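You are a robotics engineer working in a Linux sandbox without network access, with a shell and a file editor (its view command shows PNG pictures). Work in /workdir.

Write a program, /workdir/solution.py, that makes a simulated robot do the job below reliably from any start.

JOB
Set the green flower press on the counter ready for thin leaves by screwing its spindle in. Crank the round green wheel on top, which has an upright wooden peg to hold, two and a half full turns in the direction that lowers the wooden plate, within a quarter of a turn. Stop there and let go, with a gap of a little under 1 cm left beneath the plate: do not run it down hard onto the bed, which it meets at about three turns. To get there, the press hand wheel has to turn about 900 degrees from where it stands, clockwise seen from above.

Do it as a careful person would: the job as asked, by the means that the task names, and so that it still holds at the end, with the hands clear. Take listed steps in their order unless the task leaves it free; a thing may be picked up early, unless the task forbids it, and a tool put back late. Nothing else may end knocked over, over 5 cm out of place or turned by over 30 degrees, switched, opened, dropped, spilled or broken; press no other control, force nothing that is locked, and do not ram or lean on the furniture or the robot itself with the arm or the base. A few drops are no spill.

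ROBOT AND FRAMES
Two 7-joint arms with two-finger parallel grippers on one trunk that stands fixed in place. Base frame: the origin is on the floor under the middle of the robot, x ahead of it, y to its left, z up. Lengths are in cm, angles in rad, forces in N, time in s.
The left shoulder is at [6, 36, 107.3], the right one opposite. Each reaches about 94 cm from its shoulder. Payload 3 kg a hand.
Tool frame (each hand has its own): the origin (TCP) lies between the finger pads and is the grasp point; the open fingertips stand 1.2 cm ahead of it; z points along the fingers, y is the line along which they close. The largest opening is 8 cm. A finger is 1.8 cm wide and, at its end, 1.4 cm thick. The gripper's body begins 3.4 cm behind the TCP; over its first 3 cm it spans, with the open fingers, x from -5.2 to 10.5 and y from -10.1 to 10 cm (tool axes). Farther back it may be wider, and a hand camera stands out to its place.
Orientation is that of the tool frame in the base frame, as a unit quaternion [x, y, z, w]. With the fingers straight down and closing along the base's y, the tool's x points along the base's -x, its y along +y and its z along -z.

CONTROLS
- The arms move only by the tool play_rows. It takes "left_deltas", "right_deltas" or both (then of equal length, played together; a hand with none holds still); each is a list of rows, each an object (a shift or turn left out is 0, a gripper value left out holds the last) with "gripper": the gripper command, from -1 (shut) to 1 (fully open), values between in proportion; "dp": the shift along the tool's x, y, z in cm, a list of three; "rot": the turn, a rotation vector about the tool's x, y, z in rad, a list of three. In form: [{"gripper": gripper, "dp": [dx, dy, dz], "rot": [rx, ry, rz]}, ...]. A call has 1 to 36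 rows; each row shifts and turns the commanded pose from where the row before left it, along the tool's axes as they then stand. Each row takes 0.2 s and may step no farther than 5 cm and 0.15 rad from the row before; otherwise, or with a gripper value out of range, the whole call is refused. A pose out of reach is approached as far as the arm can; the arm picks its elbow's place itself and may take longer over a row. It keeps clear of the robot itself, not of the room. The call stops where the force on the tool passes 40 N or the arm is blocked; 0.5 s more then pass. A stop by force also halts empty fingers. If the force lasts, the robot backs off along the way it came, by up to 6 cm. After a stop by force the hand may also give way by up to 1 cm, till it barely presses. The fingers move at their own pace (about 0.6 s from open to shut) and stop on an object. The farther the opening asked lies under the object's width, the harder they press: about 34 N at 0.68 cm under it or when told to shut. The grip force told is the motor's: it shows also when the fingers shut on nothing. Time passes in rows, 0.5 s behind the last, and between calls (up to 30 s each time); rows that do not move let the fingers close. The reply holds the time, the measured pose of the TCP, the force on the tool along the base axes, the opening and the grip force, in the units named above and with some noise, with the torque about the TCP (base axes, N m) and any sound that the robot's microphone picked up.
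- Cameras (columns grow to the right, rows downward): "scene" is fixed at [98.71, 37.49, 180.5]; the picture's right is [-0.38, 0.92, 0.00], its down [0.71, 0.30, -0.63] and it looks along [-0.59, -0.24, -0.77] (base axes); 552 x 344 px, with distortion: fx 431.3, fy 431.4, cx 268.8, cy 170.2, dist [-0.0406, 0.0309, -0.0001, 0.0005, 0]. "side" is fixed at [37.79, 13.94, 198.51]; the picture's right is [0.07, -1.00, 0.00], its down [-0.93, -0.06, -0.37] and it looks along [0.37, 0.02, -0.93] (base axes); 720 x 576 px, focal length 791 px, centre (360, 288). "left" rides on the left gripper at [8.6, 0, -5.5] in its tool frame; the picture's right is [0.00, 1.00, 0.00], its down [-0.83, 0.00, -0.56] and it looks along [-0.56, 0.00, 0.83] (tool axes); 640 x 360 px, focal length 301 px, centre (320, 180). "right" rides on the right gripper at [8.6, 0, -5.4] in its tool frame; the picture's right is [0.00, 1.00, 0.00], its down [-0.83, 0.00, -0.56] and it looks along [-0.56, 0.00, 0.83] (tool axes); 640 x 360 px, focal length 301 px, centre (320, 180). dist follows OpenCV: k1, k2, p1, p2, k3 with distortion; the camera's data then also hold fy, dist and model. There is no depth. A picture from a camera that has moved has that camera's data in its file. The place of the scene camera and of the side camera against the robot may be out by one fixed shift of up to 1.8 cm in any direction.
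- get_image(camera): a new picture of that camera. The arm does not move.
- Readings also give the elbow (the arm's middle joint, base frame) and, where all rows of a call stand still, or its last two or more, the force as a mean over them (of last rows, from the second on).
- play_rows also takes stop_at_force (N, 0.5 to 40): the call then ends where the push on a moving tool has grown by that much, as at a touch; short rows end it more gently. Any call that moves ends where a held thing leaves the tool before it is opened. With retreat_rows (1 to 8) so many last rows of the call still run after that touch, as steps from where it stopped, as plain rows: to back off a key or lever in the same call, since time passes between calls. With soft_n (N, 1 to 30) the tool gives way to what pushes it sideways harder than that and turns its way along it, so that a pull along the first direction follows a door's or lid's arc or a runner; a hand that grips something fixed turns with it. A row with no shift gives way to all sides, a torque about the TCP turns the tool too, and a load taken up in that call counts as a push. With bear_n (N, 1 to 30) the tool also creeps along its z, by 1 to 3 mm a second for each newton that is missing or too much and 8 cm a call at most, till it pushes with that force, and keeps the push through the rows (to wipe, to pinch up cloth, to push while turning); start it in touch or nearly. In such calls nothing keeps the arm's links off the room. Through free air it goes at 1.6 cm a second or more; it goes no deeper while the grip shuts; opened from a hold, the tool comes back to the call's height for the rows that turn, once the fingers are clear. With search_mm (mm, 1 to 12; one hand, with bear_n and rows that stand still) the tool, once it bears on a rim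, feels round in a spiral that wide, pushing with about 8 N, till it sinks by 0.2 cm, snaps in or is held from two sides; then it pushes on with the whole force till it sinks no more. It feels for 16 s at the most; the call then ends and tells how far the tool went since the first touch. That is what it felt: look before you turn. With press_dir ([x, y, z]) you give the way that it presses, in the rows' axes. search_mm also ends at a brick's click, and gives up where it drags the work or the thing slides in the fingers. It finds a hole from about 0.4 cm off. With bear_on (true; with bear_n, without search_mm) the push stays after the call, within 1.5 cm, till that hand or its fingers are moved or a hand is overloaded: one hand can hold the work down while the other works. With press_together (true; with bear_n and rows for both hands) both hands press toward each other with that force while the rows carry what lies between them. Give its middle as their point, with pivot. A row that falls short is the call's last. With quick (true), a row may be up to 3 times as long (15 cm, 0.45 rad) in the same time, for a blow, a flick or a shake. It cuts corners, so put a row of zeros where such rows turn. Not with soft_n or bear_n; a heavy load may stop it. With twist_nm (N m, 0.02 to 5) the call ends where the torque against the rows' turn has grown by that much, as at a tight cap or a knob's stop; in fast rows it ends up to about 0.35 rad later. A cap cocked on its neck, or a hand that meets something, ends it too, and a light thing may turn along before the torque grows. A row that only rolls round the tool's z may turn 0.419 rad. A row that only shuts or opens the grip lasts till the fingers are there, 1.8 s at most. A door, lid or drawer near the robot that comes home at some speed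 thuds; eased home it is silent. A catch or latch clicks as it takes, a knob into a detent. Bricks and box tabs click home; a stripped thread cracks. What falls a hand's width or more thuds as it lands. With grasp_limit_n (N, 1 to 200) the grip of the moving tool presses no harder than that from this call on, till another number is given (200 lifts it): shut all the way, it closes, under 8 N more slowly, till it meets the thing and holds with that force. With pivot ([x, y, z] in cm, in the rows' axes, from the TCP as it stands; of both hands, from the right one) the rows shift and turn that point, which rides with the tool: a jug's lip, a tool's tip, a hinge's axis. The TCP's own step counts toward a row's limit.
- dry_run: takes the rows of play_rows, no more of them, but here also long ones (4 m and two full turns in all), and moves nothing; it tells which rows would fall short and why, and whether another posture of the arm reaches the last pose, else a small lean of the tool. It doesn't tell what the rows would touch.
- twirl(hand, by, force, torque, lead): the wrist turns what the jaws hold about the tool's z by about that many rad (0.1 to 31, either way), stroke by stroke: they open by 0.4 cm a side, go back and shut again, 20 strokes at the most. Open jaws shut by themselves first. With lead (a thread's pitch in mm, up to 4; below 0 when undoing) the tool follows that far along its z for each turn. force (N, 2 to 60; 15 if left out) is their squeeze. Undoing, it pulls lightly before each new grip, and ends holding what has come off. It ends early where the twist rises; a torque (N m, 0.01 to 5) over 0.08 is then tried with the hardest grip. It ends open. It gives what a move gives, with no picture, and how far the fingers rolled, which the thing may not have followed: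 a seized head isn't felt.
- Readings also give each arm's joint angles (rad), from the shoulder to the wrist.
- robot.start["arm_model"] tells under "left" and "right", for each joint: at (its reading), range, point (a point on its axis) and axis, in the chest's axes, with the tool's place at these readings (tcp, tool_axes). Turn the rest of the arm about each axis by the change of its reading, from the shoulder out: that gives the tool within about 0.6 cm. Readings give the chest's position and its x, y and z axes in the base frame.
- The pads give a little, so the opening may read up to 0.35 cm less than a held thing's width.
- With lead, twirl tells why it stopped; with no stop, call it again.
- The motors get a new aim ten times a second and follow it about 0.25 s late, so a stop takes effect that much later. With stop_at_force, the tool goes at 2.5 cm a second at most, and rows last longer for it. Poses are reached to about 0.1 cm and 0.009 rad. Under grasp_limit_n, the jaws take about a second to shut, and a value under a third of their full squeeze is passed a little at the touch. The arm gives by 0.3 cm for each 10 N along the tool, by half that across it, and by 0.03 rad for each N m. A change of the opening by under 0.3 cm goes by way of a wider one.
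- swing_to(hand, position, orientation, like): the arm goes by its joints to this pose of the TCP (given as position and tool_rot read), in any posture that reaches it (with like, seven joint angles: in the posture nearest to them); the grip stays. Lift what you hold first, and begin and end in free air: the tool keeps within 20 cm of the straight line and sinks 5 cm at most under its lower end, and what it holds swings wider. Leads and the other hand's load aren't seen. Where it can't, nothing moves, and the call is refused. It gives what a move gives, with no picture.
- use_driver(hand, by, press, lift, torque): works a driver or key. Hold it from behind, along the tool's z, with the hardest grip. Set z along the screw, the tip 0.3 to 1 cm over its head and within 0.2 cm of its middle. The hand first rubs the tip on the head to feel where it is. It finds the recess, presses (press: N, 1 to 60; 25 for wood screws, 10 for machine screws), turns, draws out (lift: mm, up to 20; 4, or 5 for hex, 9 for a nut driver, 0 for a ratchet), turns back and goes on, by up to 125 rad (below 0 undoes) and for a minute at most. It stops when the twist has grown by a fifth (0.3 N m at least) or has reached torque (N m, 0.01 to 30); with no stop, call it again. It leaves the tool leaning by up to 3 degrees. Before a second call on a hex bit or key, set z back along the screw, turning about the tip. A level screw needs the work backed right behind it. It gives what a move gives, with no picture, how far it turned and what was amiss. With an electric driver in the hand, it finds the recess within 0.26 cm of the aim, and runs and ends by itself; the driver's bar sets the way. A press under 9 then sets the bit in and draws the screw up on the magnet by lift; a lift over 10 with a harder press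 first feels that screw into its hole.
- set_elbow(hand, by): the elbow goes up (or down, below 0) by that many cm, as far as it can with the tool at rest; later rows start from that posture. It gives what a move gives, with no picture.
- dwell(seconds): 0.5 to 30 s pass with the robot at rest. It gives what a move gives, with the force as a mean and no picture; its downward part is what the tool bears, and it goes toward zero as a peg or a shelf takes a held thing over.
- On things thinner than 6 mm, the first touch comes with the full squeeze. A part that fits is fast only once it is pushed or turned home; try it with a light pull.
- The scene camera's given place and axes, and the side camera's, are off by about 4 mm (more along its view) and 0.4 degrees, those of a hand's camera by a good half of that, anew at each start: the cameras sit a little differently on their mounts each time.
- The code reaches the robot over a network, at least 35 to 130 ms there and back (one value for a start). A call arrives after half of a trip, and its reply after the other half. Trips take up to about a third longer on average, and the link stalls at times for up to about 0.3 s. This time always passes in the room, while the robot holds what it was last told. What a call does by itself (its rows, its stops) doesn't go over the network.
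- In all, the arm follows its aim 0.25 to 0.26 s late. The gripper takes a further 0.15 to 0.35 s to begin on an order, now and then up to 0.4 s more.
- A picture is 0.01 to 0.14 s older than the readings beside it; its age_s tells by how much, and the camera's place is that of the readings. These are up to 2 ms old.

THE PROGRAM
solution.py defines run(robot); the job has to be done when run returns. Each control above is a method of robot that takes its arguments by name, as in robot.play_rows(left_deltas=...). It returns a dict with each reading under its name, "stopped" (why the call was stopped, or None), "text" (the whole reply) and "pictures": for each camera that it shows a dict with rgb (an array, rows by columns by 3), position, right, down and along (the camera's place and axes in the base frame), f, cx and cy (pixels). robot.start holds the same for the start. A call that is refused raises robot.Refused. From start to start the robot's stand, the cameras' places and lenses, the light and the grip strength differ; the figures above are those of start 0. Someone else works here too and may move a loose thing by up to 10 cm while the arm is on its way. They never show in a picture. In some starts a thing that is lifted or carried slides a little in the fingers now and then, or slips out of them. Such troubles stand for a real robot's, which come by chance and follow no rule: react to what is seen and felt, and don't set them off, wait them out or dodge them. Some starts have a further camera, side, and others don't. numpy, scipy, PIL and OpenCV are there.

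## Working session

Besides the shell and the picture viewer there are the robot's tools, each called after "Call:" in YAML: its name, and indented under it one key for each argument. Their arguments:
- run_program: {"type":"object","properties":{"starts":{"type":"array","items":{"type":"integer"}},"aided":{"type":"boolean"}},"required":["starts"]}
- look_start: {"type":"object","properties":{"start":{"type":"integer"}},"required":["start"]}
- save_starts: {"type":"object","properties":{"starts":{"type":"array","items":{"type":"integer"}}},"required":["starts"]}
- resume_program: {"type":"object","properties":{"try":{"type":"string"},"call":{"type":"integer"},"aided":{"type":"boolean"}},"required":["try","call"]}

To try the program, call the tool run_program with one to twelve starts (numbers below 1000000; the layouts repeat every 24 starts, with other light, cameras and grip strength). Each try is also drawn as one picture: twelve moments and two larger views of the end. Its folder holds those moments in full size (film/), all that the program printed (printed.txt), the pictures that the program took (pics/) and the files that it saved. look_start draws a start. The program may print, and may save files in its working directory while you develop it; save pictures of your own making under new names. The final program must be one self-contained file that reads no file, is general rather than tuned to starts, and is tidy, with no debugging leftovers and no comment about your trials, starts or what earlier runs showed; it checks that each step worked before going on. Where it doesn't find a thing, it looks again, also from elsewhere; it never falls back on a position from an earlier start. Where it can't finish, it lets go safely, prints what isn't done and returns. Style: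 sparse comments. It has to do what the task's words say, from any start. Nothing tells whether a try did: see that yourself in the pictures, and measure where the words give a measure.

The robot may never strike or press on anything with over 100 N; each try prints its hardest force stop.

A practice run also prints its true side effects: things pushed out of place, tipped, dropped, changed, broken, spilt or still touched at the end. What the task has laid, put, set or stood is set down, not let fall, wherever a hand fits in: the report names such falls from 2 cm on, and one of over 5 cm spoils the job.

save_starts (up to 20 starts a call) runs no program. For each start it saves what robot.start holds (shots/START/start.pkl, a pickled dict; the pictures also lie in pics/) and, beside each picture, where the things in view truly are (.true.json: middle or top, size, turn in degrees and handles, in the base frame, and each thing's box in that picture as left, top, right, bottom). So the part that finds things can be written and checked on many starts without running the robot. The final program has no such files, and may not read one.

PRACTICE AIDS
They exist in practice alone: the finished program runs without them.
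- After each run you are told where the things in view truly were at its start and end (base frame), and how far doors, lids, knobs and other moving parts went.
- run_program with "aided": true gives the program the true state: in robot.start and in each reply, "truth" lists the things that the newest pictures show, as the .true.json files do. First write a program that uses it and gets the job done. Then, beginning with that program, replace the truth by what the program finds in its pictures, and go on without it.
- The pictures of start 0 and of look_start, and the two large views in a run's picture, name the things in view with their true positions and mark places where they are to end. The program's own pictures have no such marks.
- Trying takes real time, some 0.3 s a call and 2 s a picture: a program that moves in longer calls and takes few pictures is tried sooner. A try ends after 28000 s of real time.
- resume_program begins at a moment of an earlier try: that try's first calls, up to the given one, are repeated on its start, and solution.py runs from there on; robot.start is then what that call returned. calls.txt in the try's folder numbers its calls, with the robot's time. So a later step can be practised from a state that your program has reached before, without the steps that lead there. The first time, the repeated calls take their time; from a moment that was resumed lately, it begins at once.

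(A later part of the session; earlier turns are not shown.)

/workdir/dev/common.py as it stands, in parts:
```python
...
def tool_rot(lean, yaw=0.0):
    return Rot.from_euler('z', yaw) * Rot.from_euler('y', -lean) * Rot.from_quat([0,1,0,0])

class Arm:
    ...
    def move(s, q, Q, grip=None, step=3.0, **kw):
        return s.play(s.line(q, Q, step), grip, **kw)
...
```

Call:
run_program:
  starts: [1,0]
  aided: true

```text
start 1: the program ran to its end; ended at 117 s after 58 calls; force stops 0; side effects: none; picture: runs/004_start1/film.png
truly, at the start (base frame, cm): press hand wheel middle [73.0, 19.6, 114.5], turned to 0.0 degrees (shut 0.0, open 1092.0); microwave power dial middle [75.1, 47.6, 110.4], turned to 180.0 degrees (shut 0.0, open 180.0); press platen middle [73.0, 20.0, 99.0], slid to 0.0 (shut 0.0, open 4.8)
truly, at the end (base frame, cm): press hand wheel middle [73.0, 20.4, 110.5], turned to 897.2 degrees (shut 0.0, open 1092.0); microwave power dial middle [75.1, 47.6, 110.4], turned to 180.0 degrees (shut 0.0, open 180.0); press platen middle [73.0, 20.0, 95.0], slid to 3.99 (shut 0.0, open 4.8); microwave timer dial middle [75.1, 47.6, 100.7], turned to 0.0 degrees (shut 0.0, open 300.0); kitchen roll middle [104.0, 27.0, 102.5], turned -90.0 degrees
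truly, parts that move: press hand wheel turns from 0 (shut) to 1092 (open) degrees: 0 at the start, 0 to 897.2 on the way, 897.2 at the end; microwave power dial turns from 0 (shut) to 180 (open) degrees: 180 at the start, 180 to 180 on the way, 180 at the end; press platen slides from 0 (shut) to 48 (open) mm: 0 at the start, 0 to 39.9 on the way, 39.9 at the end; microwave timer dial turns from 0 (shut) to 300 (open) degrees: 0 at the start, 0 to 0 on the way, 0 at the end; letter scale tare button slides from 0 (shut) to 2 (open) mm: -0 at the start, -0 to -0 on the way, -0 at the end
716, -0.284, 1.122, 0.984]
 mid 495 err [-0.12 -0.32 -0.03] F r/t/z 1.6 -8.8 0.7 M [0.09, 0.07, -0.22] w 2.17 21.8 None 491.0 [1.799, -0.003, 0.958, -0.037]
 end 540 err [-0.29 -0.14 -0.02] F r/t/z -2.7 -8.7 0.9 M [0.06, -0.04, -0.28] w 2.18 22.2 None 535.9 [1.55, 0.195, 1.159, -0.958]
 opn 540 err [-0.29 -0.14 -0.02] F r/t/z -0.2 0.4 -0.4 M [0.02, 0.0, -0.05] w 4.76 0.1 None 536.0 [1.552, 0.197, 1.159, -0.958]
grip 540 err [-0.02  0.15 -0.09] F r/t/z 2.9 -1.4 -0.2 M [-0.05, 0.02, -0.1] w 2.16 21.7 None 536.7 [1.573, -0.244, 1.126, 0.859]
 mid 585 err [-0.09  0.27 -0.03] F r/t/z 0.6 -6.4 0.7 M [-0.2, 0.2, -0.22] w 2.17 21.7 None 579.6 [1.478, -0.04, 1.044, -0.03]
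 end 630 err [ 0.11  0.29 -0.06] F r/t/z 2.1 -3.3 -0.1 M [-0.03, -0.08, -0.11] w 2.17 21.5 None 624.2 [1.213, 0.073, 1.237, -0.824]
 opn 630 err [ 0.11  0.29 -0.06] F r/t/z -0.4 0.1 -1.1 M [-0.01, 0.01, 0.0] w 4.75 0.1 None 624.2 [1.213, 0.073, 1.237, -0.824]
grip 630 err [-0.12  0.13 -0.12] F r/t/z -3.4 -1.4 -0.1 M [-0.02, -0.05, -0.04] w 2.18 22.5 None 627.5 [1.236, -0.227, 1.232, 0.888]
 mid 675 err [ 0.15  0.3  -0.1 ] F r/t/z -3.3 -2.3 -0.4 M [-0.27, -0.08, -0.01] w 2.17 22.2 None 671.1 [1.403, -0.087, 1.049, 0.094]
 end 720 err [ 0.27  0.07 -0.11] F r/t/z -0.3 -8.7 1.2 M [-0.08, 0.13, -0.22] w 2.17 21.8 None 716.3 [1.466, 0.103, 1.122, -0.759]
 opn 720 err [ 0.27  0.07 -0.1 ] F r/t/z 0.1 -0.3 -0.2 M [0.0, -0.01, 0.01] w 4.76 0.1 None 716.3 [1.464, 0.103, 1.124, -0.761]
grip 720 err [ 0.15 -0.1  -0.14] F r/t/z 2.5 -2.8 1.5 M [0.0, 0.13, -0.04] w 2.21 21.7 None 716.9 [1.424, -0.281, 1.192, 1.019]
 mid 765 err [ 0.16 -0.28 -0.12] F r/t/z -0.4 -4.6 -0.5 M [-0.21, -0.08, -0.12] w 2.17 22.3 None 759.8 [1.744, -0.061, 0.944, 0.12]
 end 810 err [-0.09 -0.33 -0.13] F r/t/z 0.3 -4.6 0.8 M [-0.16, -0.11, -0.13] w 2.17 22.3 None 804.4 [1.773, 0.222, 1.052, -0.883]
 opn 810 err [-0.09 -0.33 -0.13] F r/t/z 0.3 -0.5 0.5 M [0.03, -0.01, -0.03] w 4.78 0.1 None 804.5 [1.773, 0.222, 1.052, -0.883]
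grip 810 err [ 0.13 -0.19 -0.25] F r/t/z -2.9 -1.5 -0.7 M [-0.02, -0.04, -0.06] w 2.18 21.5 None 807.3 [1.751, -0.284, 1.084, 1.002]
 mid 855 err [-0.19 -0.39 -0.23] F r/t/z -4.0 -6.0 1.2 M [-0.17, 0.16, -0.24] w 2.16 22.1 None 849.9 [1.84, -0.003, 0.913, -0.023]
 end 900 err [-0.18 -0.1  -0.21] F r/t/z 0.6 -10.4 0.2 M [0.04, -0.05, -0.31] w 2.18 22.0 None 897.1 [1.583, 0.206, 1.122, -0.962]
 opn 900 err [-0.18 -0.11 -0.21] F r/t/z -0.5 0.3 0.1 M [-0.01, 0.0, -0.01] w 4.78 0.1 None 897.2 [1.585, 0.206, 1.122, -0.962]

start 0: the program ran to its end; ended at 121 s after 58 calls; force stops 0; side effects: none; picture: runs/004_start0/film.png
truly, at the start (base frame, cm): press hand wheel middle [73.0, 29.6, 114.5], turned to 0.0 degrees (shut 0.0, open 1092.0)
truly, at the end (base frame, cm): press hand wheel middle [73.0, 30.4, 110.5], turned to 895.4 degrees (shut 0.0, open 1092.0); microwave power dial middle [75.1, 57.6, 110.4], turned to 180.0 degrees (shut 0.0, open 180.0); press platen middle [73.0, 30.0, 95.0], slid to 3.98 (shut 0.0, open 4.8); microwave timer dial middle [75.1, 57.6, 100.7], turned to 0.0 degrees (shut 0.0, open 300.0); kitchen roll middle [104.0, 37.0, 102.5], turned -90.0 degrees
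truly, parts that move: press hand wheel turns from 0 (shut) to 1092 (open) degrees: 0 at the start, 0 to 895.4 on the way, 895.4 at the end; press platen slides from 0 (shut) to 48 (open) mm: 0 at the start, 0 to 39.8 on the way, 39.8 at the end; microwave power dial turns from 0 (shut) to 180 (open) degrees: 180 at the start, 180 to 180 on the way, 180 at the end; microwave timer dial turns from 0 (shut) to 300 (open) degrees: 0 at the start, 0 to 0 on the way, 0 at the end; letter scale tare button slides from 0 (shut) to 2 (open) mm: -0 at the start, -0 to -0 on the way, -0 at the end
2.18 30.7 None 446.2 [1.789, -0.271, 1.101, 0.97]
 mid 495 err [-0.38 -0.11 -0.01] F r/t/z 0.4 -6.4 0.3 M [0.01, -0.12, -0.14] w 2.18 30.5 None 490.3 [1.847, 0.009, 0.951, -0.047]
 end 540 err [-0.52  0.12 -0.02] F r/t/z -2.6 -11.1 -0.6 M [0.02, -0.2, -0.36] w 2.18 29.6 None 536.0 [1.583, 0.218, 1.157, -0.977]
 opn 540 err [-0.51  0.12 -0.02] F r/t/z -0.1 -0.4 0.2 M [0.0, 0.0, 0.01] w 4.8 0.1 None 536.1 [1.585, 0.218, 1.157, -0.976]
grip 540 err [-0.33  0.35  0.02] F r/t/z 3.8 -3.0 -0.1 M [-0.04, -0.07, -0.09] w 2.21 30.6 None 537.5 [1.614, -0.236, 1.11, 0.853]
 mid 585 err [-0.28  0.42  0.02] F r/t/z 2.5 -3.1 0.4 M [0.01, -0.06, -0.08] w 2.21 30.2 None 581.8 [1.531, -0.017, 1.021, -0.035]
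 end 630 err [-0.13  0.38  0.04] F r/t/z 1.6 -5.7 0.4 M [-0.03, 0.41, -0.16] w 2.21 31.1 None 626.9 [1.312, 0.119, 1.203, -0.838]
 opn 630 err [-0.13  0.38  0.04] F r/t/z 0.6 0.2 0.2 M [0.0, -0.01, -0.03] w 4.8 0.1 None 627.0 [1.311, 0.12, 1.204, -0.838]
grip 630 err [-0.39  0.23 -0.02] F r/t/z -5.7 -1.3 -0.4 M [-0.07, 0.01, -0.02] w 2.18 30.9 None 628.9 [1.323, -0.218, 1.208, 0.902]
 mid 675 err [-0.3   0.35 -0.01] F r/t/z -7.1 0.8 0.7 M [0.02, -0.26, 0.27] w 2.18 30.0 None 673.4 [1.506, -0.063, 1.026, 0.106]
 end 720 err [-0.09  0.38 -0.02] F r/t/z -4.6 -0.1 0.0 M [-0.02, -0.24, 0.12] w 2.18 30.9 None 717.2 [1.59, 0.157, 1.087, -0.773]
 opn 720 err [-0.2   0.09 -0.01] F r/t/z -0.0 0.3 0.3 M [0.0, 0.01, 0.0] w 4.78 0.1 None 717.4 [1.592, 0.157, 1.087, -0.78]
grip 720 err [-0.23  0.03  0.03] F r/t/z 0.2 -0.5 -0.4 M [0.03, 0.02, -0.04] w 2.16 30.6 None 717.1 [1.543, -0.283, 1.164, 1.037]
 mid 765 err [-0.14 -0.14  0.05] F r/t/z 1.5 -0.6 -0.4 M [-0.06, -0.19, 0.01] w 2.16 30.5 None 758.2 [1.836, -0.047, 0.925, 0.117]
 end 810 err [-0.45 -0.22  0.05] F r/t/z 0.1 -4.3 -0.8 M [-0.01, 0.36, -0.23] w 2.16 30.7 None 802.1 [1.843, 0.244, 1.044, -0.911]
 opn 810 err [-0.45 -0.22  0.05] F r/t/z -0.5 0.3 -0.1 M [0.02, 0.01, -0.02] w 4.82 0.1 None 802.1 [1.843, 0.244, 1.044, -0.911]
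grip 810 err [-0.26 -0.04  0.01] F r/t/z -5.5 -1.1 0.6 M [-0.06, -0.02, 0.0] w 2.2 29.8 None 807.3 [1.826, -0.281, 1.068, 0.993]
 mid 855 err [-0.55 -0.03  0.03] F r/t/z 0.6 -3.5 0.1 M [0.02, 0.28, -0.1] w 2.2 29.9 None 850.9 [1.887, 0.01, 0.909, -0.042]
 end 900 err [-0.72  0.27  0.02] F r/t/z 1.5 -6.4 0.1 M [0.0, 0.14, -0.2] w 2.2 30.1 None 895.3 [1.635, 0.239, 1.112, -0.984]
 opn 900 err [-0.73  0.28  0.02] F r/t/z -0.0 0.6 0.4 M [-0.01, -0.03, 0.01] w 4.81 0.1 None 895.4 [1.637, 0.241, 1.112, -0.984]
```

```bash
cd /workdir; head -24 runs/004_start1/printed.txt; head -8 runs/004_start0/printed.txt; python3 - <<'E'
import pickle, numpy as np, cv2
s=pickle.load(open('runs/004_start0/shots_b.pkl','rb'))
ims=[p['rgb'][:,:,::-1] for p in s]+[np.zeros((360,640,3),np.uint8)]
cv2.imwrite('m_c.png',np.vstack([np.hstack(ims[r*2:r*2+2]) for r in range(3)]))
E
```

```text
grip 0 err [ 0.   -0.03 -0.03] F r/t/z -0.7 0.9 -0.2 M [0.02, -0.03, 0.04] w 2.19 22.0 None 0.0 [1.339, -0.337, 1.286, 1.012]
 mid 45 err [ 0.1  -0.13 -0.02] F r/t/z -3.1 -7.2 0.5 M [0.06, 0.09, -0.22] w 2.18 21.5 None 42.5 [1.674, -0.079, 1.026, 0.106]
 end 90 err [-0.04 -0.31 -0.02] F r/t/z -1.5 -6.0 -0.2 M [0.02, 0.02, -0.12] w 2.17 21.9 None 85.6 [1.698, 0.202, 1.129, -0.88]
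 opn 90 err [-0.03 -0.31 -0.03] F r/t/z -0.5 -0.2 0.2 M [0.01, -0.03, 0.02] w 4.76 0.1 None 85.7 [1.696, 0.202, 1.131, -0.881]
grip 90 err [ 0.01 -0.01 -0.02] F r/t/z -3.3 -1.6 0.9 M [0.03, -0.06, -0.03] w 2.16 22.1 None 90.2 [1.681, -0.288, 1.164, 0.972]
 mid 135 err [-0.16 -0.22  0.01] F r/t/z 1.0 -6.8 -0.1 M [-0.1, -0.15, -0.2] w 2.15 22.0 None 132.1 [1.763, -0.01, 1.002, -0.035]
 end 180 err [-0.21 -0.02  0.01] F r/t/z -1.4 -6.4 0.3 M [-0.06, -0.23, -0.18] w 2.15 22.5 None 177.6 [1.506, 0.171, 1.197, -0.948]
 opn 180 err [-0.21 -0.02  0.01] F r/t/z -0.1 0.6 -0.9 M [0.02, -0.04, 0.0] w 4.78 0.0 None 177.6 [1.506, 0.171, 1.197, -0.948]
grip 180 err [-0.04  0.07  0.04] F r/t/z 2.7 -1.4 0.5 M [0.04, 0.18, 0.0] w 2.2 22.2 None 177.9 [1.536, -0.26, 1.161, 0.855]
 mid 225 err [-0.12  0.17  0.02] F r/t/z -0.2 -6.2 0.8 M [-0.1, 0.02, -0.23] w 2.18 22.3 None 221.4 [1.435, -0.065, 1.086, -0.033]
 end 270 err [0.04 0.31 0.04] F r/t/z 1.5 -4.0 1.3 M [0.05, 0.15, -0.06] w 2.18 21.9 None 265.3 [1.166, 0.033, 1.279, -0.812]
 opn 270 err [0.04 0.31 0.05] F r/t/z 0.5 -0.7 0.8 M [-0.01, 0.0, -0.02] w 4.75 0.1 None 265.3 [1.166, 0.035, 1.279, -0.813]
grip 270 err [-0.15  0.07 -0.04] F r/t/z -3.6 -0.6 -0.4 M [0.02, -0.1, -0.02] w 2.19 21.9 None 267.9 [1.182, -0.253, 1.283, 0.885]
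 mid 315 err [ 0.09  0.25 -0.04] F r/t/z -3.6 -1.5 0.1 M [-0.03, -0.06, -0.03] w 2.18 22.2 None 311.6 [1.351, -0.113, 1.107, 0.099]
 end 360 err [ 0.29  0.12 -0.01] F r/t/z -0.7 -5.4 0.8 M [0.08, 0.17, -0.17] w 2.18 22.2 None 356.1 [1.424, 0.079, 1.162, -0.749]
 opn 360 err [ 0.29  0.12 -0.01] F r/t/z -0.6 -0.2 0.2 M [0.03, -0.01, 0.01] w 4.78 0.0 None 356.2 [1.422, 0.079, 1.162, -0.75]
grip 360 err [ 0.11 -0.1  -0.09] F r/t/z 2.8 -1.7 0.1 M [-0.04, -0.04, 0.02] w 2.17 21.8 None 357.1 [1.382, -0.298, 1.236, 1.009]
 mid 405 err [ 0.12 -0.27 -0.1 ] F r/t/z 2.5 -4.0 -0.2 M [0.01, -0.1, -0.03] w 2.18 22.0 None 400.2 [1.709, -0.066, 0.984, 0.112]
 end 450 err [-0.07 -0.27 -0.11] F r/t/z 0.2 -3.6 -0.7 M [0.1, 0.07, -0.1] w 2.18 21.6 None 445.2 [1.735, 0.213, 1.094, -0.887]
 opn 450 err [-0.07 -0.27 -0.11] F r/t/z 0.0 -0.1 -1.0 M [0.0, -0.02, -0.02] w 4.76 0.0 None 445.2 [1.735, 0.213, 1.094, -0.885]
grip 450 err [ 0.13 -0.04 -0.05] F r/t/z -2.6 -1.2 0.6 M [0.04, 0.12, -0.03] w 2.18 21.7 None 448.9 [1.716, -0.284, 1.122, 0.984]
 mid 495 err [-0.12 -0.32 -0.03] F r/t/z 1.6 -8.8 0.7 M [0.09, 0.07, -0.22] w 2.17 21.8 None 491.0 [1.799, -0.003, 0.958, -0.037]
 end 540 err [-0.29 -0.14 -0.02] F r/t/z -2.7 -8.7 0.9 M [0.06, -0.04, -0.28] w 2.18 22.2 None 535.9 [1.55, 0.195, 1.159, -0.958]
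 opn 540 err [-0.29 -0.14 -0.02] F r/t/z -0.2 0.4 -0.4 M [0.02, 0.0, -0.05] w 4.76 0.1 None 536.0 [1.552, 0.197, 1.159, -0.958]
grip 0 err [-0.22  0.25 -0.07] F r/t/z -4.9 9.8 0.0 M [-0.16, -0.26, 0.11] w 2.19 30.3 None -0.0 [1.459, -0.325, 1.253, 1.028]
 mid 45 err [ 0.07 -0.09 -0.05] F r/t/z -1.9 -3.3 0.3 M [-0.02, 0.18, -0.12] w 2.19 30.6 None 39.4 [1.761, -0.052, 1.004, 0.094]
 end 90 err [-0.21 -0.34 -0.04] F r/t/z 6.4 -5.7 0.0 M [-0.01, -0.11, -0.21] w 2.19 31.1 None 83.3 [1.763, 0.23, 1.122, -0.913]
 opn 90 err [-0.22 -0.34 -0.04] F r/t/z 0.3 0.6 -0.9 M [0.0, 0.02, 0.03] w 4.79 0.0 None 83.3 [1.763, 0.23, 1.122, -0.913]
grip 90 err [-0.02 -0.02  0.05] F r/t/z -1.8 -2.2 0.3 M [0.03, -0.04, -0.01] w 2.19 30.3 None 85.2 [1.745, -0.272, 1.145, 0.958]
 mid 135 err [-0.29 -0.13  0.04] F r/t/z 2.4 -7.8 -0.3 M [-0.08, 0.19, -0.32] w 2.19 30.4 None 129.9 [1.803, 0.007, 0.997, -0.061]
 end 180 err [-0.35  0.01  0.04] F r/t/z -1.9 -10.2 0.5 M [0.02, -0.2, -0.36] w 2.19 31.1 None 176.8 [1.538, 0.192, 1.196, -0.965]
 opn 180 err [-0.34  0.01  0.04] F r/t/z -0.0 0.9 0.4 M [0.0, 0.01, -0.01] w 4.79 0.0 None 177.0 [1.539, 0.192, 1.194, -0.965]
```

View /workdir/runs/004_start0/film.png

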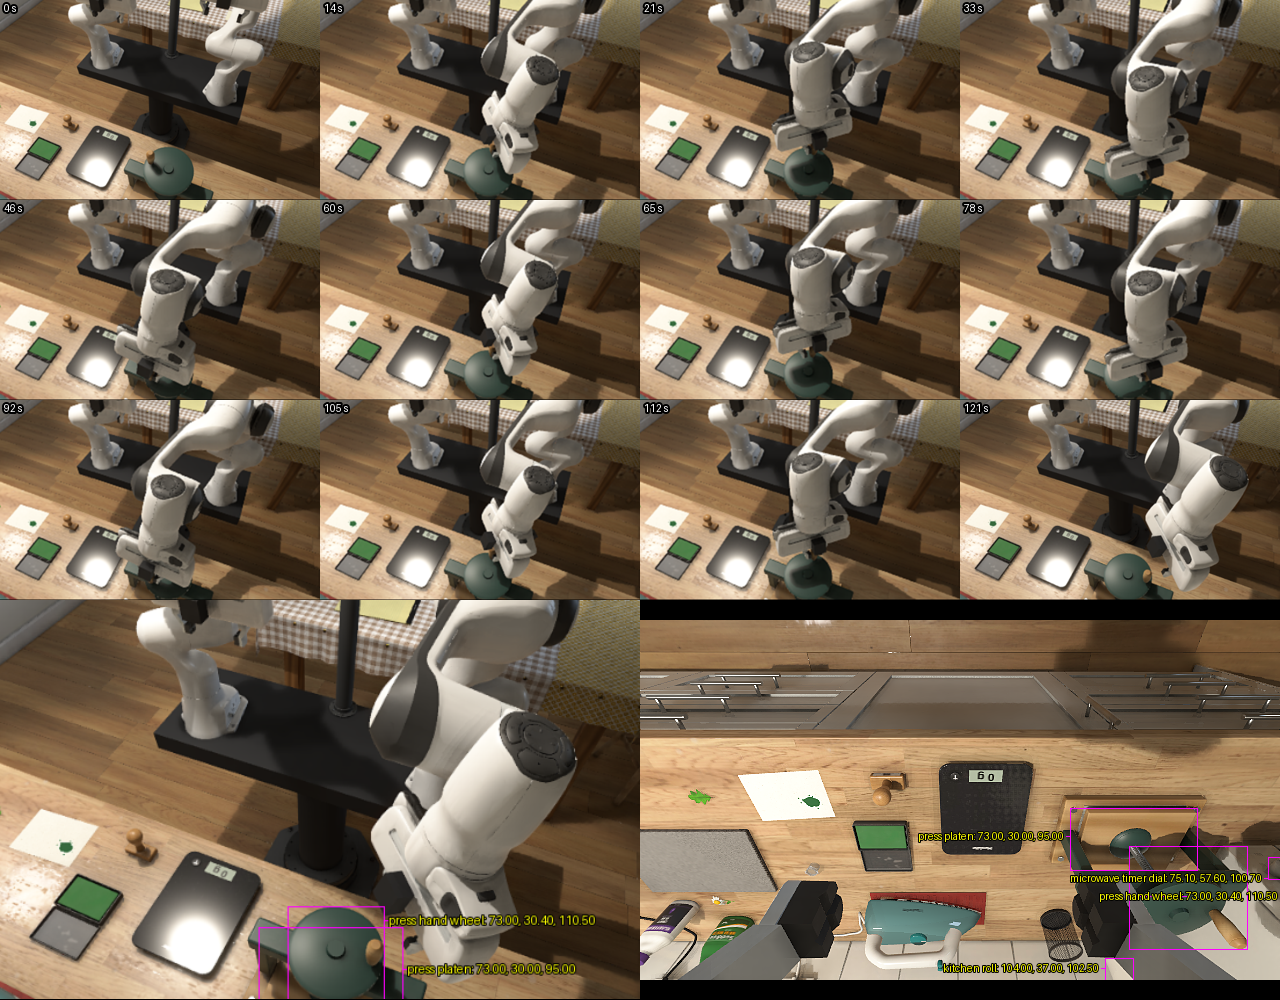

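View /workdir/m_c.png

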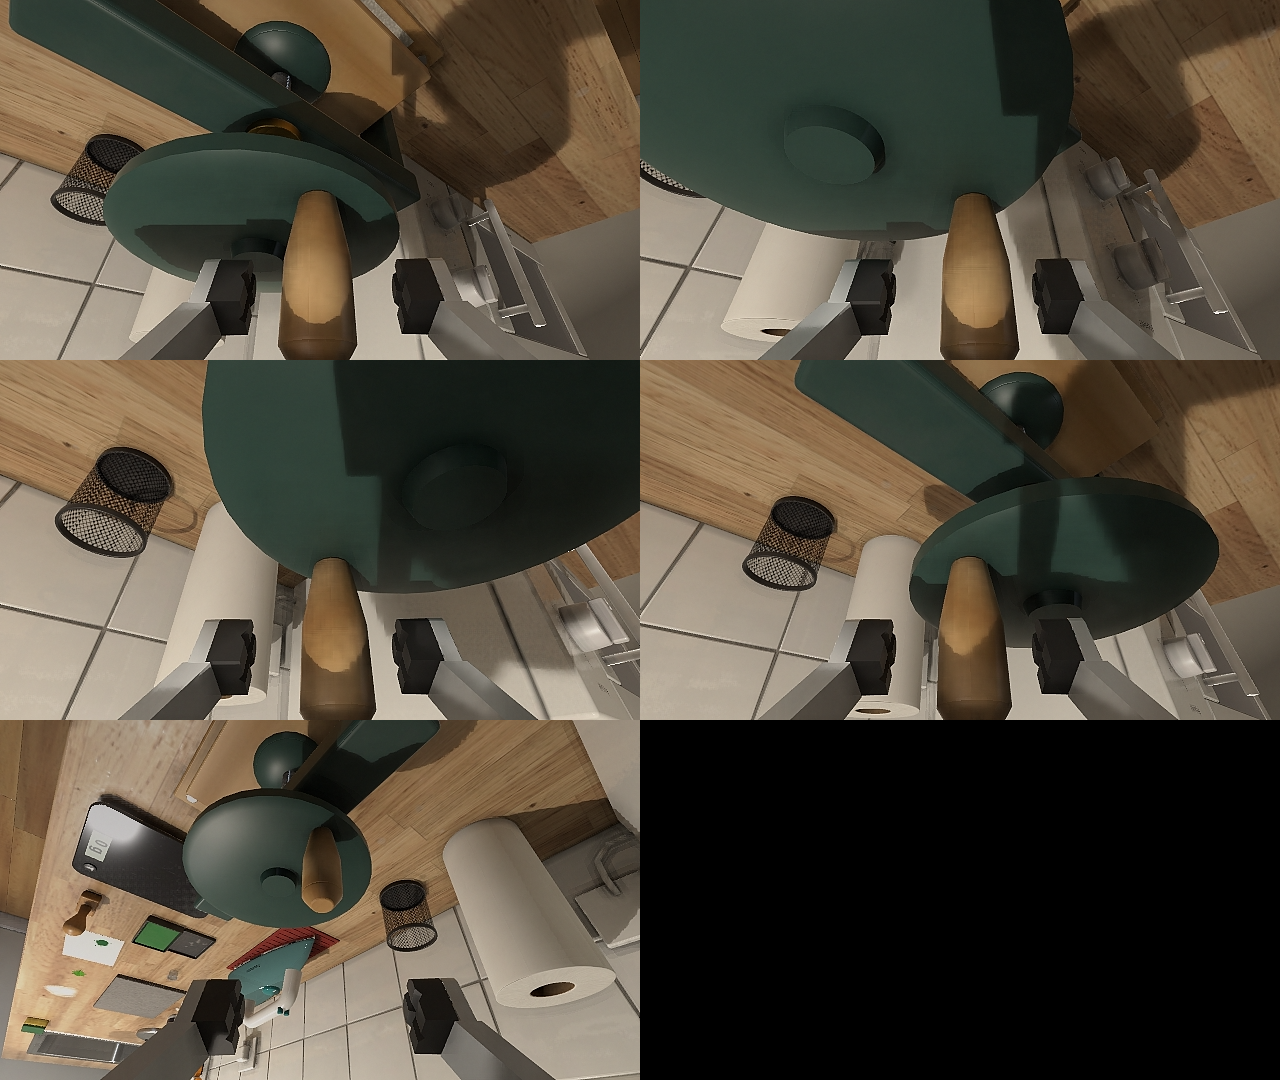

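```bash
cd /workdir; cat dev/common.py > solution.py; cat >> solution.py <<'E'

def run(robot):
    w = [t for t in robot.start['truth'] if t['name']=='press hand wheel'][0]
    c = np.array(w['pivot'])
    rng = np.random.default_rng(int(abs(robot.start['left_position'][0])*100))
    aim = c + [0,0,1.5] + rng.uniform(-1.5,1.5,3)
    head = np.arctan2(c[1]-36, c[0]-6)
    a = Arm(robot)
    shots = []
    for lean, yaw in ((0.1,0),(0.3,-0.55),(0.3,0.55)):
        Q = tool_rot(lean, head+yaw)
        p = aim - Q.apply(np.array([8.6,0,-5.5]) + 26*np.array([-0.56,0,0.83]))
        a.move(p, Q)
        shots.append(robot.get_image(camera='left')['pictures']['left'])
    pickle.dump(dict(shots=shots, c=c, peg=w['handles'][0], aim=aim, start=robot.start['pictures']), open('views.pkl','wb'))
E
```

```text
(no output)
```

Call:
run_program:
  starts: [0,2,3,4,6,8,9,11,13,15,17,18]
  aided: true

```text
start 0: the program ran to its end; ended at 7 s after 6 calls; force stops 0; side effects: none; picture: runs/005_start0/film.png
truly, at the start (base frame, cm): press hand wheel middle [73.0, 29.6, 114.5], turned to 0.0 degrees (shut 0.0, open 1092.0)
truly, at the end (base frame, cm): press hand wheel middle [73.0, 29.6, 114.5], turned to 0.0 degrees (shut 0.0, open 1092.0); press platen middle [73.0, 30.0, 99.0], slid to 0.0 (shut 0.0, open 4.8); microwave power dial middle [75.1, 57.6, 110.4], turned to 180.0 degrees (shut 0.0, open 180.0)
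truly, parts that move: press hand wheel turns from 0 (shut) to 1092 (open) degrees: 0 at the start, 0 to 0 on the way, 0 at the end; press platen slides from 0 (shut) to 48 (open) mm: 0 at the start, 0 to 0 on the way, 0 at the end; microwave power dial turns from 0 (shut) to 180 (open) degrees: 180 at the start, 180 to 180 on the way, 180 at the end; microwave timer dial turns from 0 (shut) to 300 (open) degrees: 0 at the start, 0 to 0 on the way, 0 at the end

start 2: the program ran to its end; ended at 7 s after 6 calls; force stops 0; side effects: none; picture: runs/005_start2/film.png
truly, at the start (base frame, cm): press hand wheel middle [73.0, 24.6, 114.5], turned to 0.0 degrees (shut 0.0, open 1092.0)
truly, at the end (base frame, cm): press hand wheel middle [73.0, 24.6, 114.5], turned to 0.0 degrees (shut 0.0, open 1092.0); press platen middle [73.0, 25.0, 99.0], slid to 0.0 (shut 0.0, open 4.8); microwave power dial middle [75.1, 52.6, 110.4], turned to 180.0 degrees (shut 0.0, open 180.0); microwave timer dial middle [75.1, 52.6, 100.7], turned to 0.0 degrees (shut 0.0, open 300.0)
truly, parts that move: press hand wheel turns from 0 (shut) to 1092 (open) degrees: 0 at the start, 0 to 0 on the way, 0 at the end; press platen slides from 0 (shut) to 48 (open) mm: 0 at the start, 0 to 0 on the way, 0 at the end; microwave power dial turns from 0 (shut) to 180 (open) degrees: 180 at the start, 180 to 180 on the way, 180 at the end; microwave timer dial turns from 0 (shut) to 300 (open) degrees: 0 at the start, 0 to 0 on the way, 0 at the end

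start 3: the program ran to its end; ended at 7 s after 6 calls; force stops 0; side effects: none; picture: runs/005_start3/film.png
truly, at the start (base frame, cm): press hand wheel middle [73.0, 29.6, 114.5], turned to 0.0 degrees (shut 0.0, open 1092.0); rubber stamp middle [61.0, -17.0, 94.9], turned -90.0 degrees; letter scale tare button middle [59.4, -4.5, 92.9], slid to -0.0 (shut 0.0, open 0.2)
truly, at the end (base frame, cm): press hand wheel middle [73.0, 29.6, 114.5], turned to 0.0 degrees (shut 0.0, open 1092.0); press platen middle [73.0, 30.0, 99.0], slid to 0.0 (shut 0.0, open 4.8); microwave power dial middle [75.1, 57.6, 110.4], turned to 180.0 degrees (shut 0.0, open 180.0); rubber stamp middle [61.0, -17.0, 94.9], turned -90.0 degrees; letter scale tare button middle [59.4, -4.5, 92.9], slid to -0.0 (shut 0.0, open 0.2); letter scale middle [68.0, 1.0, 91.9], turned -90.0 degrees; microwave timer dial middle [75.1, 57.6, 100.7], turned to 0.0 degrees (shut 0.0, open 300.0)
truly, parts that move: press hand wheel turns from 0 (shut) to 1092 (open) degrees: 0 at the start, 0 to 0 on the way, 0 at the end; letter scale tare button slides from 0 (shut) to 2 (open) mm: -0 at the start, -0 to -0 on the way, -0 at the end; press platen slides from 0 (shut) to 48 (open) mm: 0 at the start, 0 to 0 on the way, 0 at the end; microwave power dial turns from 0 (shut) to 180 (open) degrees: 180 at the start, 180 to 180 on the way, 180 at the end; microwave timer dial turns from 0 (shut) to 300 (open) degrees: 0 at the start, 0 to 0 on the way, 0 at the end

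start 4: the program ran to its end; ended at 7 s after 6 calls; force stops 0; side effects: none; picture: runs/005_start4/film.png
truly, at the start (base frame, cm): press hand wheel middle [73.0, 19.6, 114.5], turned to 0.0 degrees (shut 0.0, open 1092.0); rubber stamp middle [61.0, -27.0, 94.9], turned -90.0 degrees; letter scale tare button middle [59.4, -14.5, 92.9], slid to -0.0 (shut 0.0, open 0.2)
truly, at the end (base frame, cm): press hand wheel middle [73.0, 19.6, 114.5], turned to 0.0 degrees (shut 0.0, open 1092.0); press platen middle [73.0, 20.0, 99.0], slid to 0.0 (shut 0.0, open 4.8); microwave power dial middle [75.1, 47.6, 110.4], turned to 180.0 degrees (shut 0.0, open 180.0); microwave timer dial middle [75.1, 47.6, 100.7], turned to 0.0 degrees (shut 0.0, open 300.0); rubber stamp middle [61.0, -27.0, 94.9], turned -90.0 degrees; letter scale tare button middle [59.4, -14.5, 92.9], slid to -0.0 (shut 0.0, open 0.2)
truly, parts that move: press hand wheel turns from 0 (shut) to 1092 (open) degrees: 0 at the start, 0 to 0 on the way, 0 at the end; letter scale tare button slides from 0 (shut) to 2 (open) mm: -0 at the start, -0 to -0 on the way, -0 at the end; press platen slides from 0 (shut) to 48 (open) mm: 0 at the start, 0 to 0 on the way, 0 at the end; microwave power dial turns from 0 (shut) to 180 (open) degrees: 180 at the start, 180 to 180 on the way, 180 at the end; microwave timer dial turns from 0 (shut) to 300 (open) degrees: 0 at the start, 0 to 0 on the way, 0 at the end

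start 6: the program ran to its end; ended at 7 s after 6 calls; force stops 0; side effects: none; picture: runs/005_start6/film.png
truly, at the start (base frame, cm): press hand wheel middle [73.0, 29.6, 114.5], turned to 0.0 degrees (shut 0.0, open 1092.0); microwave power dial middle [75.1, 57.6, 110.4], turned to 180.0 degrees (shut 0.0, open 180.0)
truly, at the end (base frame, cm): press hand wheel middle [73.0, 29.6, 114.5], turned to 0.0 degrees (shut 0.0, open 1092.0); press platen middle [73.0, 30.0, 99.0], slid to 0.0 (shut 0.0, open 4.8); microwave power dial middle [75.1, 57.6, 110.4], turned to 180.0 degrees (shut 0.0, open 180.0); letter scale middle [68.0, 1.0, 91.9], turned -90.0 degrees
truly, parts that move: press hand wheel turns from 0 (shut) to 1092 (open) degrees: 0 at the start, 0 to 0 on the way, 0 at the end; microwave power dial turns from 0 (shut) to 180 (open) degrees: 180 at the start, 180 to 180 on the way, 180 at the end; press platen slides from 0 (shut) to 48 (open) mm: 0 at the start, 0 to 0 on the way, 0 at the end; microwave timer dial turns from 0 (shut) to 300 (open) degrees: 0 at the start, 0 to 0 on the way, 0 at the end

start 8: the program ran to its end; ended at 6 s after 6 calls; force stops 0; side effects: none; picture: runs/005_start8/film.png
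truly, at the start (base frame, cm): press hand wheel middle [73.0, 24.6, 114.5], turned to 0.0 degrees (shut 0.0, open 1092.0); microwave power dial middle [75.0, 52.7, 110.4], turned to 180.0 degrees (shut 0.0, open 180.0); rubber stamp middle [61.0, -22.0, 94.9], turned -90.0 degrees; letter scale tare button middle [59.4, -9.5, 92.9], slid to -0.0 (shut 0.0, open 0.2); press platen middle [73.0, 25.0, 99.0], slid to 0.0 (shut 0.0, open 4.8); microwave timer dial middle [75.0, 52.7, 100.7], turned to 0.0 degrees (shut 0.0, open 300.0)
truly, at the end (base frame, cm): press hand wheel middle [73.0, 24.6, 114.5], turned to 0.0 degrees (shut 0.0, open 1092.0); press platen middle [73.0, 25.0, 99.0], slid to 0.0 (shut 0.0, open 4.8); microwave power dial middle [75.0, 52.7, 110.4], turned to 180.0 degrees (shut 0.0, open 180.0); rubber stamp middle [61.0, -22.0, 94.9], turned -90.0 degrees; letter scale tare button middle [59.4, -9.5, 92.9], slid to -0.0 (shut 0.0, open 0.2)
truly, parts that move: press hand wheel turns from 0 (shut) to 1092 (open) degrees: 0 at the start, 0 to 0 on the way, 0 at the end; microwave power dial turns from 0 (shut) to 180 (open) degrees: 180 at the start, 180 to 180 on the way, 180 at the end; letter scale tare button slides from 0 (shut) to 2 (open) mm: -0 at the start, -0 to -0 on the way, -0 at the end; press platen slides from 0 (shut) to 48 (open) mm: 0 at the start, 0 to 0 on the way, 0 at the end; microwave timer dial turns from 0 (shut) to 300 (open) degrees: 0 at the start, 0 to 0 on the way, 0 at the end

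start 9: the program ran to its end; ended at 6 s after 6 calls; force stops 0; side effects: none; picture: runs/005_start9/film.png
truly, at the start (base frame, cm): press hand wheel middle [73.0, 29.6, 114.5], turned to 0.0 degrees (shut 0.0, open 1092.0); microwave power dial middle [75.1, 57.6, 110.4], turned to 180.0 degrees (shut 0.0, open 180.0); press platen middle [73.0, 30.0, 99.0], slid to 0.0 (shut 0.0, open 4.8); microwave timer dial middle [75.1, 57.6, 100.7], turned to 0.0 degrees (shut 0.0, open 300.0)
truly, at the end (base frame, cm): press hand wheel middle [73.0, 29.6, 114.5], turned to 0.0 degrees (shut 0.0, open 1092.0); press platen middle [73.0, 30.0, 99.0], slid to 0.0 (shut 0.0, open 4.8); microwave power dial middle [75.1, 57.6, 110.4], turned to 180.0 degrees (shut 0.0, open 180.0)
truly, parts that move: press hand wheel turns from 0 (shut) to 1092 (open) degrees: 0 at the start, 0 to 0 on the way, 0 at the end; microwave power dial turns from 0 (shut) to 180 (open) degrees: 180 at the start, 180 to 180 on the way, 180 at the end; press platen slides from 0 (shut) to 48 (open) mm: 0 at the start, 0 to 0 on the way, 0 at the end; microwave timer dial turns from 0 (shut) to 300 (open) degrees: 0 at the start, 0 to 0 on the way, 0 at the end

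start 11: the program ran to its end; ended at 6 s after 6 calls; force stops 0; side effects: none; picture: runs/005_start11/film.png
truly, at the start (base frame, cm): press hand wheel middle [73.0, 24.6, 114.5], turned to 0.0 degrees (shut 0.0, open 1092.0); microwave power dial middle [75.1, 52.6, 110.4], turned to 180.0 degrees (shut 0.0, open 180.0); press platen middle [73.0, 25.0, 99.0], slid to 0.0 (shut 0.0, open 4.8)
truly, at the end (base frame, cm): press hand wheel middle [73.0, 24.6, 114.5], turned to 0.0 degrees (shut 0.0, open 1092.0); press platen middle [73.0, 25.0, 99.0], slid to 0.0 (shut 0.0, open 4.8); microwave power dial middle [75.1, 52.6, 110.4], turned to 180.0 degrees (shut 0.0, open 180.0); letter scale middle [68.0, -4.0, 91.9], turned -90.0 degrees
truly, parts that move: press hand wheel turns from 0 (shut) to 1092 (open) degrees: 0 at the start, 0 to 0 on the way, 0 at the end; microwave power dial turns from 0 (shut) to 180 (open) degrees: 180 at the start, 180 to 180 on the way, 180 at the end; press platen slides from 0 (shut) to 48 (open) mm: 0 at the start, 0 to 0 on the way, 0 at the end; microwave timer dial turns from 0 (shut) to 300 (open) degrees: 0 at the start, 0 to 0 on the way, 0 at the end

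start 13: the program ran to its end; ended at 7 s after 6 calls; force stops 0; side effects: none; picture: runs/005_start13/film.png
truly, at the start (base frame, cm): press hand wheel middle [73.0, 19.6, 114.5], turned to 0.0 degrees (shut 0.0, open 1092.0)
truly, at the end (base frame, cm): press hand wheel middle [73.0, 19.6, 114.5], turned to 0.0 degrees (shut 0.0, open 1092.0); press platen middle [73.0, 20.0, 99.0], slid to 0.0 (shut 0.0, open 4.8); microwave power dial middle [75.1, 47.6, 110.4], turned to 180.0 degrees (shut 0.0, open 180.0); microwave timer dial middle [75.1, 47.6, 100.7], turned to 0.0 degrees (shut 0.0, open 300.0)
truly, parts that move: press hand wheel turns from 0 (shut) to 1092 (open) degrees: 0 at the start, 0 to 0 on the way, 0 at the end; press platen slides from 0 (shut) to 48 (open) mm: 0 at the start, 0 to 0 on the way, 0 at the end; microwave power dial turns from 0 (shut) to 180 (open) degrees: 180 at the start, 180 to 180 on the way, 180 at the end; microwave timer dial turns from 0 (shut) to 300 (open) degrees: 0 at the start, 0 to 0 on the way, 0 at the end

start 15: the program ran to its end; ended at 7 s after 6 calls; force stops 0; side effects: none; picture: runs/005_start15/film.png
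truly, at the start (base frame, cm): press hand wheel middle [73.0, 19.6, 114.5], turned to 0.0 degrees (shut 0.0, open 1092.0)
truly, at the end (base frame, cm): press hand wheel middle [73.0, 19.6, 114.5], turned to 0.0 degrees (shut 0.0, open 1092.0); press platen middle [73.0, 20.0, 99.0], slid to 0.0 (shut 0.0, open 4.8); microwave power dial middle [75.1, 47.6, 110.4], turned to 180.0 degrees (shut 0.0, open 180.0); microwave timer dial middle [75.1, 47.6, 100.7], turned to 0.0 degrees (shut 0.0, open 300.0)
truly, parts that move: press hand wheel turns from 0 (shut) to 1092 (open) degrees: 0 at the start, 0 to 0 on the way, 0 at the end; press platen slides from 0 (shut) to 48 (open) mm: 0 at the start, 0 to 0 on the way, 0 at the end; microwave power dial turns from 0 (shut) to 180 (open) degrees: 180 at the start, 180 to 180 on the way, 180 at the end; microwave timer dial turns from 0 (shut) to 300 (open) degrees: 0 at the start, 0 to 0 on the way, 0 at the end

start 17: the program ran to its end; ended at 7 s after 6 calls; force stops 0; side effects: none; picture: runs/005_start17/film.png
truly, at the start (base frame, cm): press hand wheel middle [73.0, 19.6, 114.5], turned to 0.0 degrees (shut 0.0, open 1092.0)
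truly, at the end (base frame, cm): press hand wheel middle [73.0, 19.6, 114.5], turned to 0.0 degrees (shut 0.0, open 1092.0); press platen middle [73.0, 20.0, 99.0], slid to 0.0 (shut 0.0, open 4.8); microwave power dial middle [75.1, 47.6, 110.4], turned to 180.0 degrees (shut 0.0, open 180.0); microwave timer dial middle [75.1, 47.6, 100.7], turned to 0.0 degrees (shut 0.0, open 300.0)
truly, parts that move: press hand wheel turns from 0 (shut) to 1092 (open) degrees: 0 at the start, 0 to 0 on the way, 0 at the end; press platen slides from 0 (shut) to 48 (open) mm: 0 at the start, 0 to 0 on the way, 0 at the end; microwave power dial turns from 0 (shut) to 180 (open) degrees: 180 at the start, 180 to 180 on the way, 180 at the end; microwave timer dial turns from 0 (shut) to 300 (open) degrees: 0 at the start, 0 to 0 on the way, 0 at the end

start 18: the program ran to its end; ended at 7 s after 6 calls; force stops 0; side effects: none; picture: runs/005_start18/film.png
truly, at the start (base frame, cm): press hand wheel middle [73.0, 24.6, 114.5], turned to 0.0 degrees (shut 0.0, open 1092.0); microwave power dial middle [75.0, 52.7, 110.4], turned to 180.0 degrees (shut 0.0, open 180.0); press platen middle [73.0, 25.0, 99.0], slid to 0.0 (shut 0.0, open 4.8); microwave timer dial middle [75.0, 52.7, 100.7], turned to 0.0 degrees (shut 0.0, open 300.0)
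truly, at the end (base frame, cm): press hand wheel middle [73.0, 24.6, 114.5], turned to 0.0 degrees (shut 0.0, open 1092.0); press platen middle [73.0, 25.0, 99.0], slid to 0.0 (shut 0.0, open 4.8); microwave power dial middle [75.0, 52.7, 110.4], turned to 180.0 degrees (shut 0.0, open 180.0); microwave timer dial middle [75.0, 52.7, 100.7], turned to 0.0 degrees (shut 0.0, open 300.0)
truly, parts that move: press hand wheel turns from 0 (shut) to 1092 (open) degrees: 0 at the start, 0 to 0 on the way, 0 at the end; microwave power dial turns from 0 (shut) to 180 (open) degrees: 180 at the start, 180 to 180 on the way, 180 at the end; press platen slides from 0 (shut) to 48 (open) mm: 0 at the start, 0 to 0 on the way, 0 at the end; microwave timer dial turns from 0 (shut) to 300 (open) degrees: 0 at the start, 0 to 0 on the way, 0 at the end
```

```bash
cd /workdir; python3 - <<'E'
import pickle, numpy as np, cv2, glob
rows=[];rows2=[]
for d in sorted(glob.glob('runs/005_*')):
    s=pickle.load(open(d+'/views.pkl','rb'))
    r=[];r2=[]
    for p in s['shots']:
        im=p['rgb'][70:310,180:460]
        r.append(im[:,:,::-1])
        f=cv2.GaussianBlur(im.astype(np.float32),(0,0),1.0)
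        g=(f[...,1]-f[...,0])/(f[...,1]+f[...,0]+8)
        r2.append(cv2.applyColorMap(np.clip((g+0.3)/0.6*255,0,255).astype(np.uint8),cv2.COLORMAP_TURBO))
    rows.append(np.hstack(r)); rows2.append(np.hstack(r2))
cv2.imwrite('m_d.png',np.vstack([np.hstack(rows[i*2:i*2+2]) for i in range(6)]))
cv2.imwrite('m_e.png',np.vstack([np.hstack(rows2[i*2:i*2+2]) for i in range(6)]))
E
```

```text
(no output)
```

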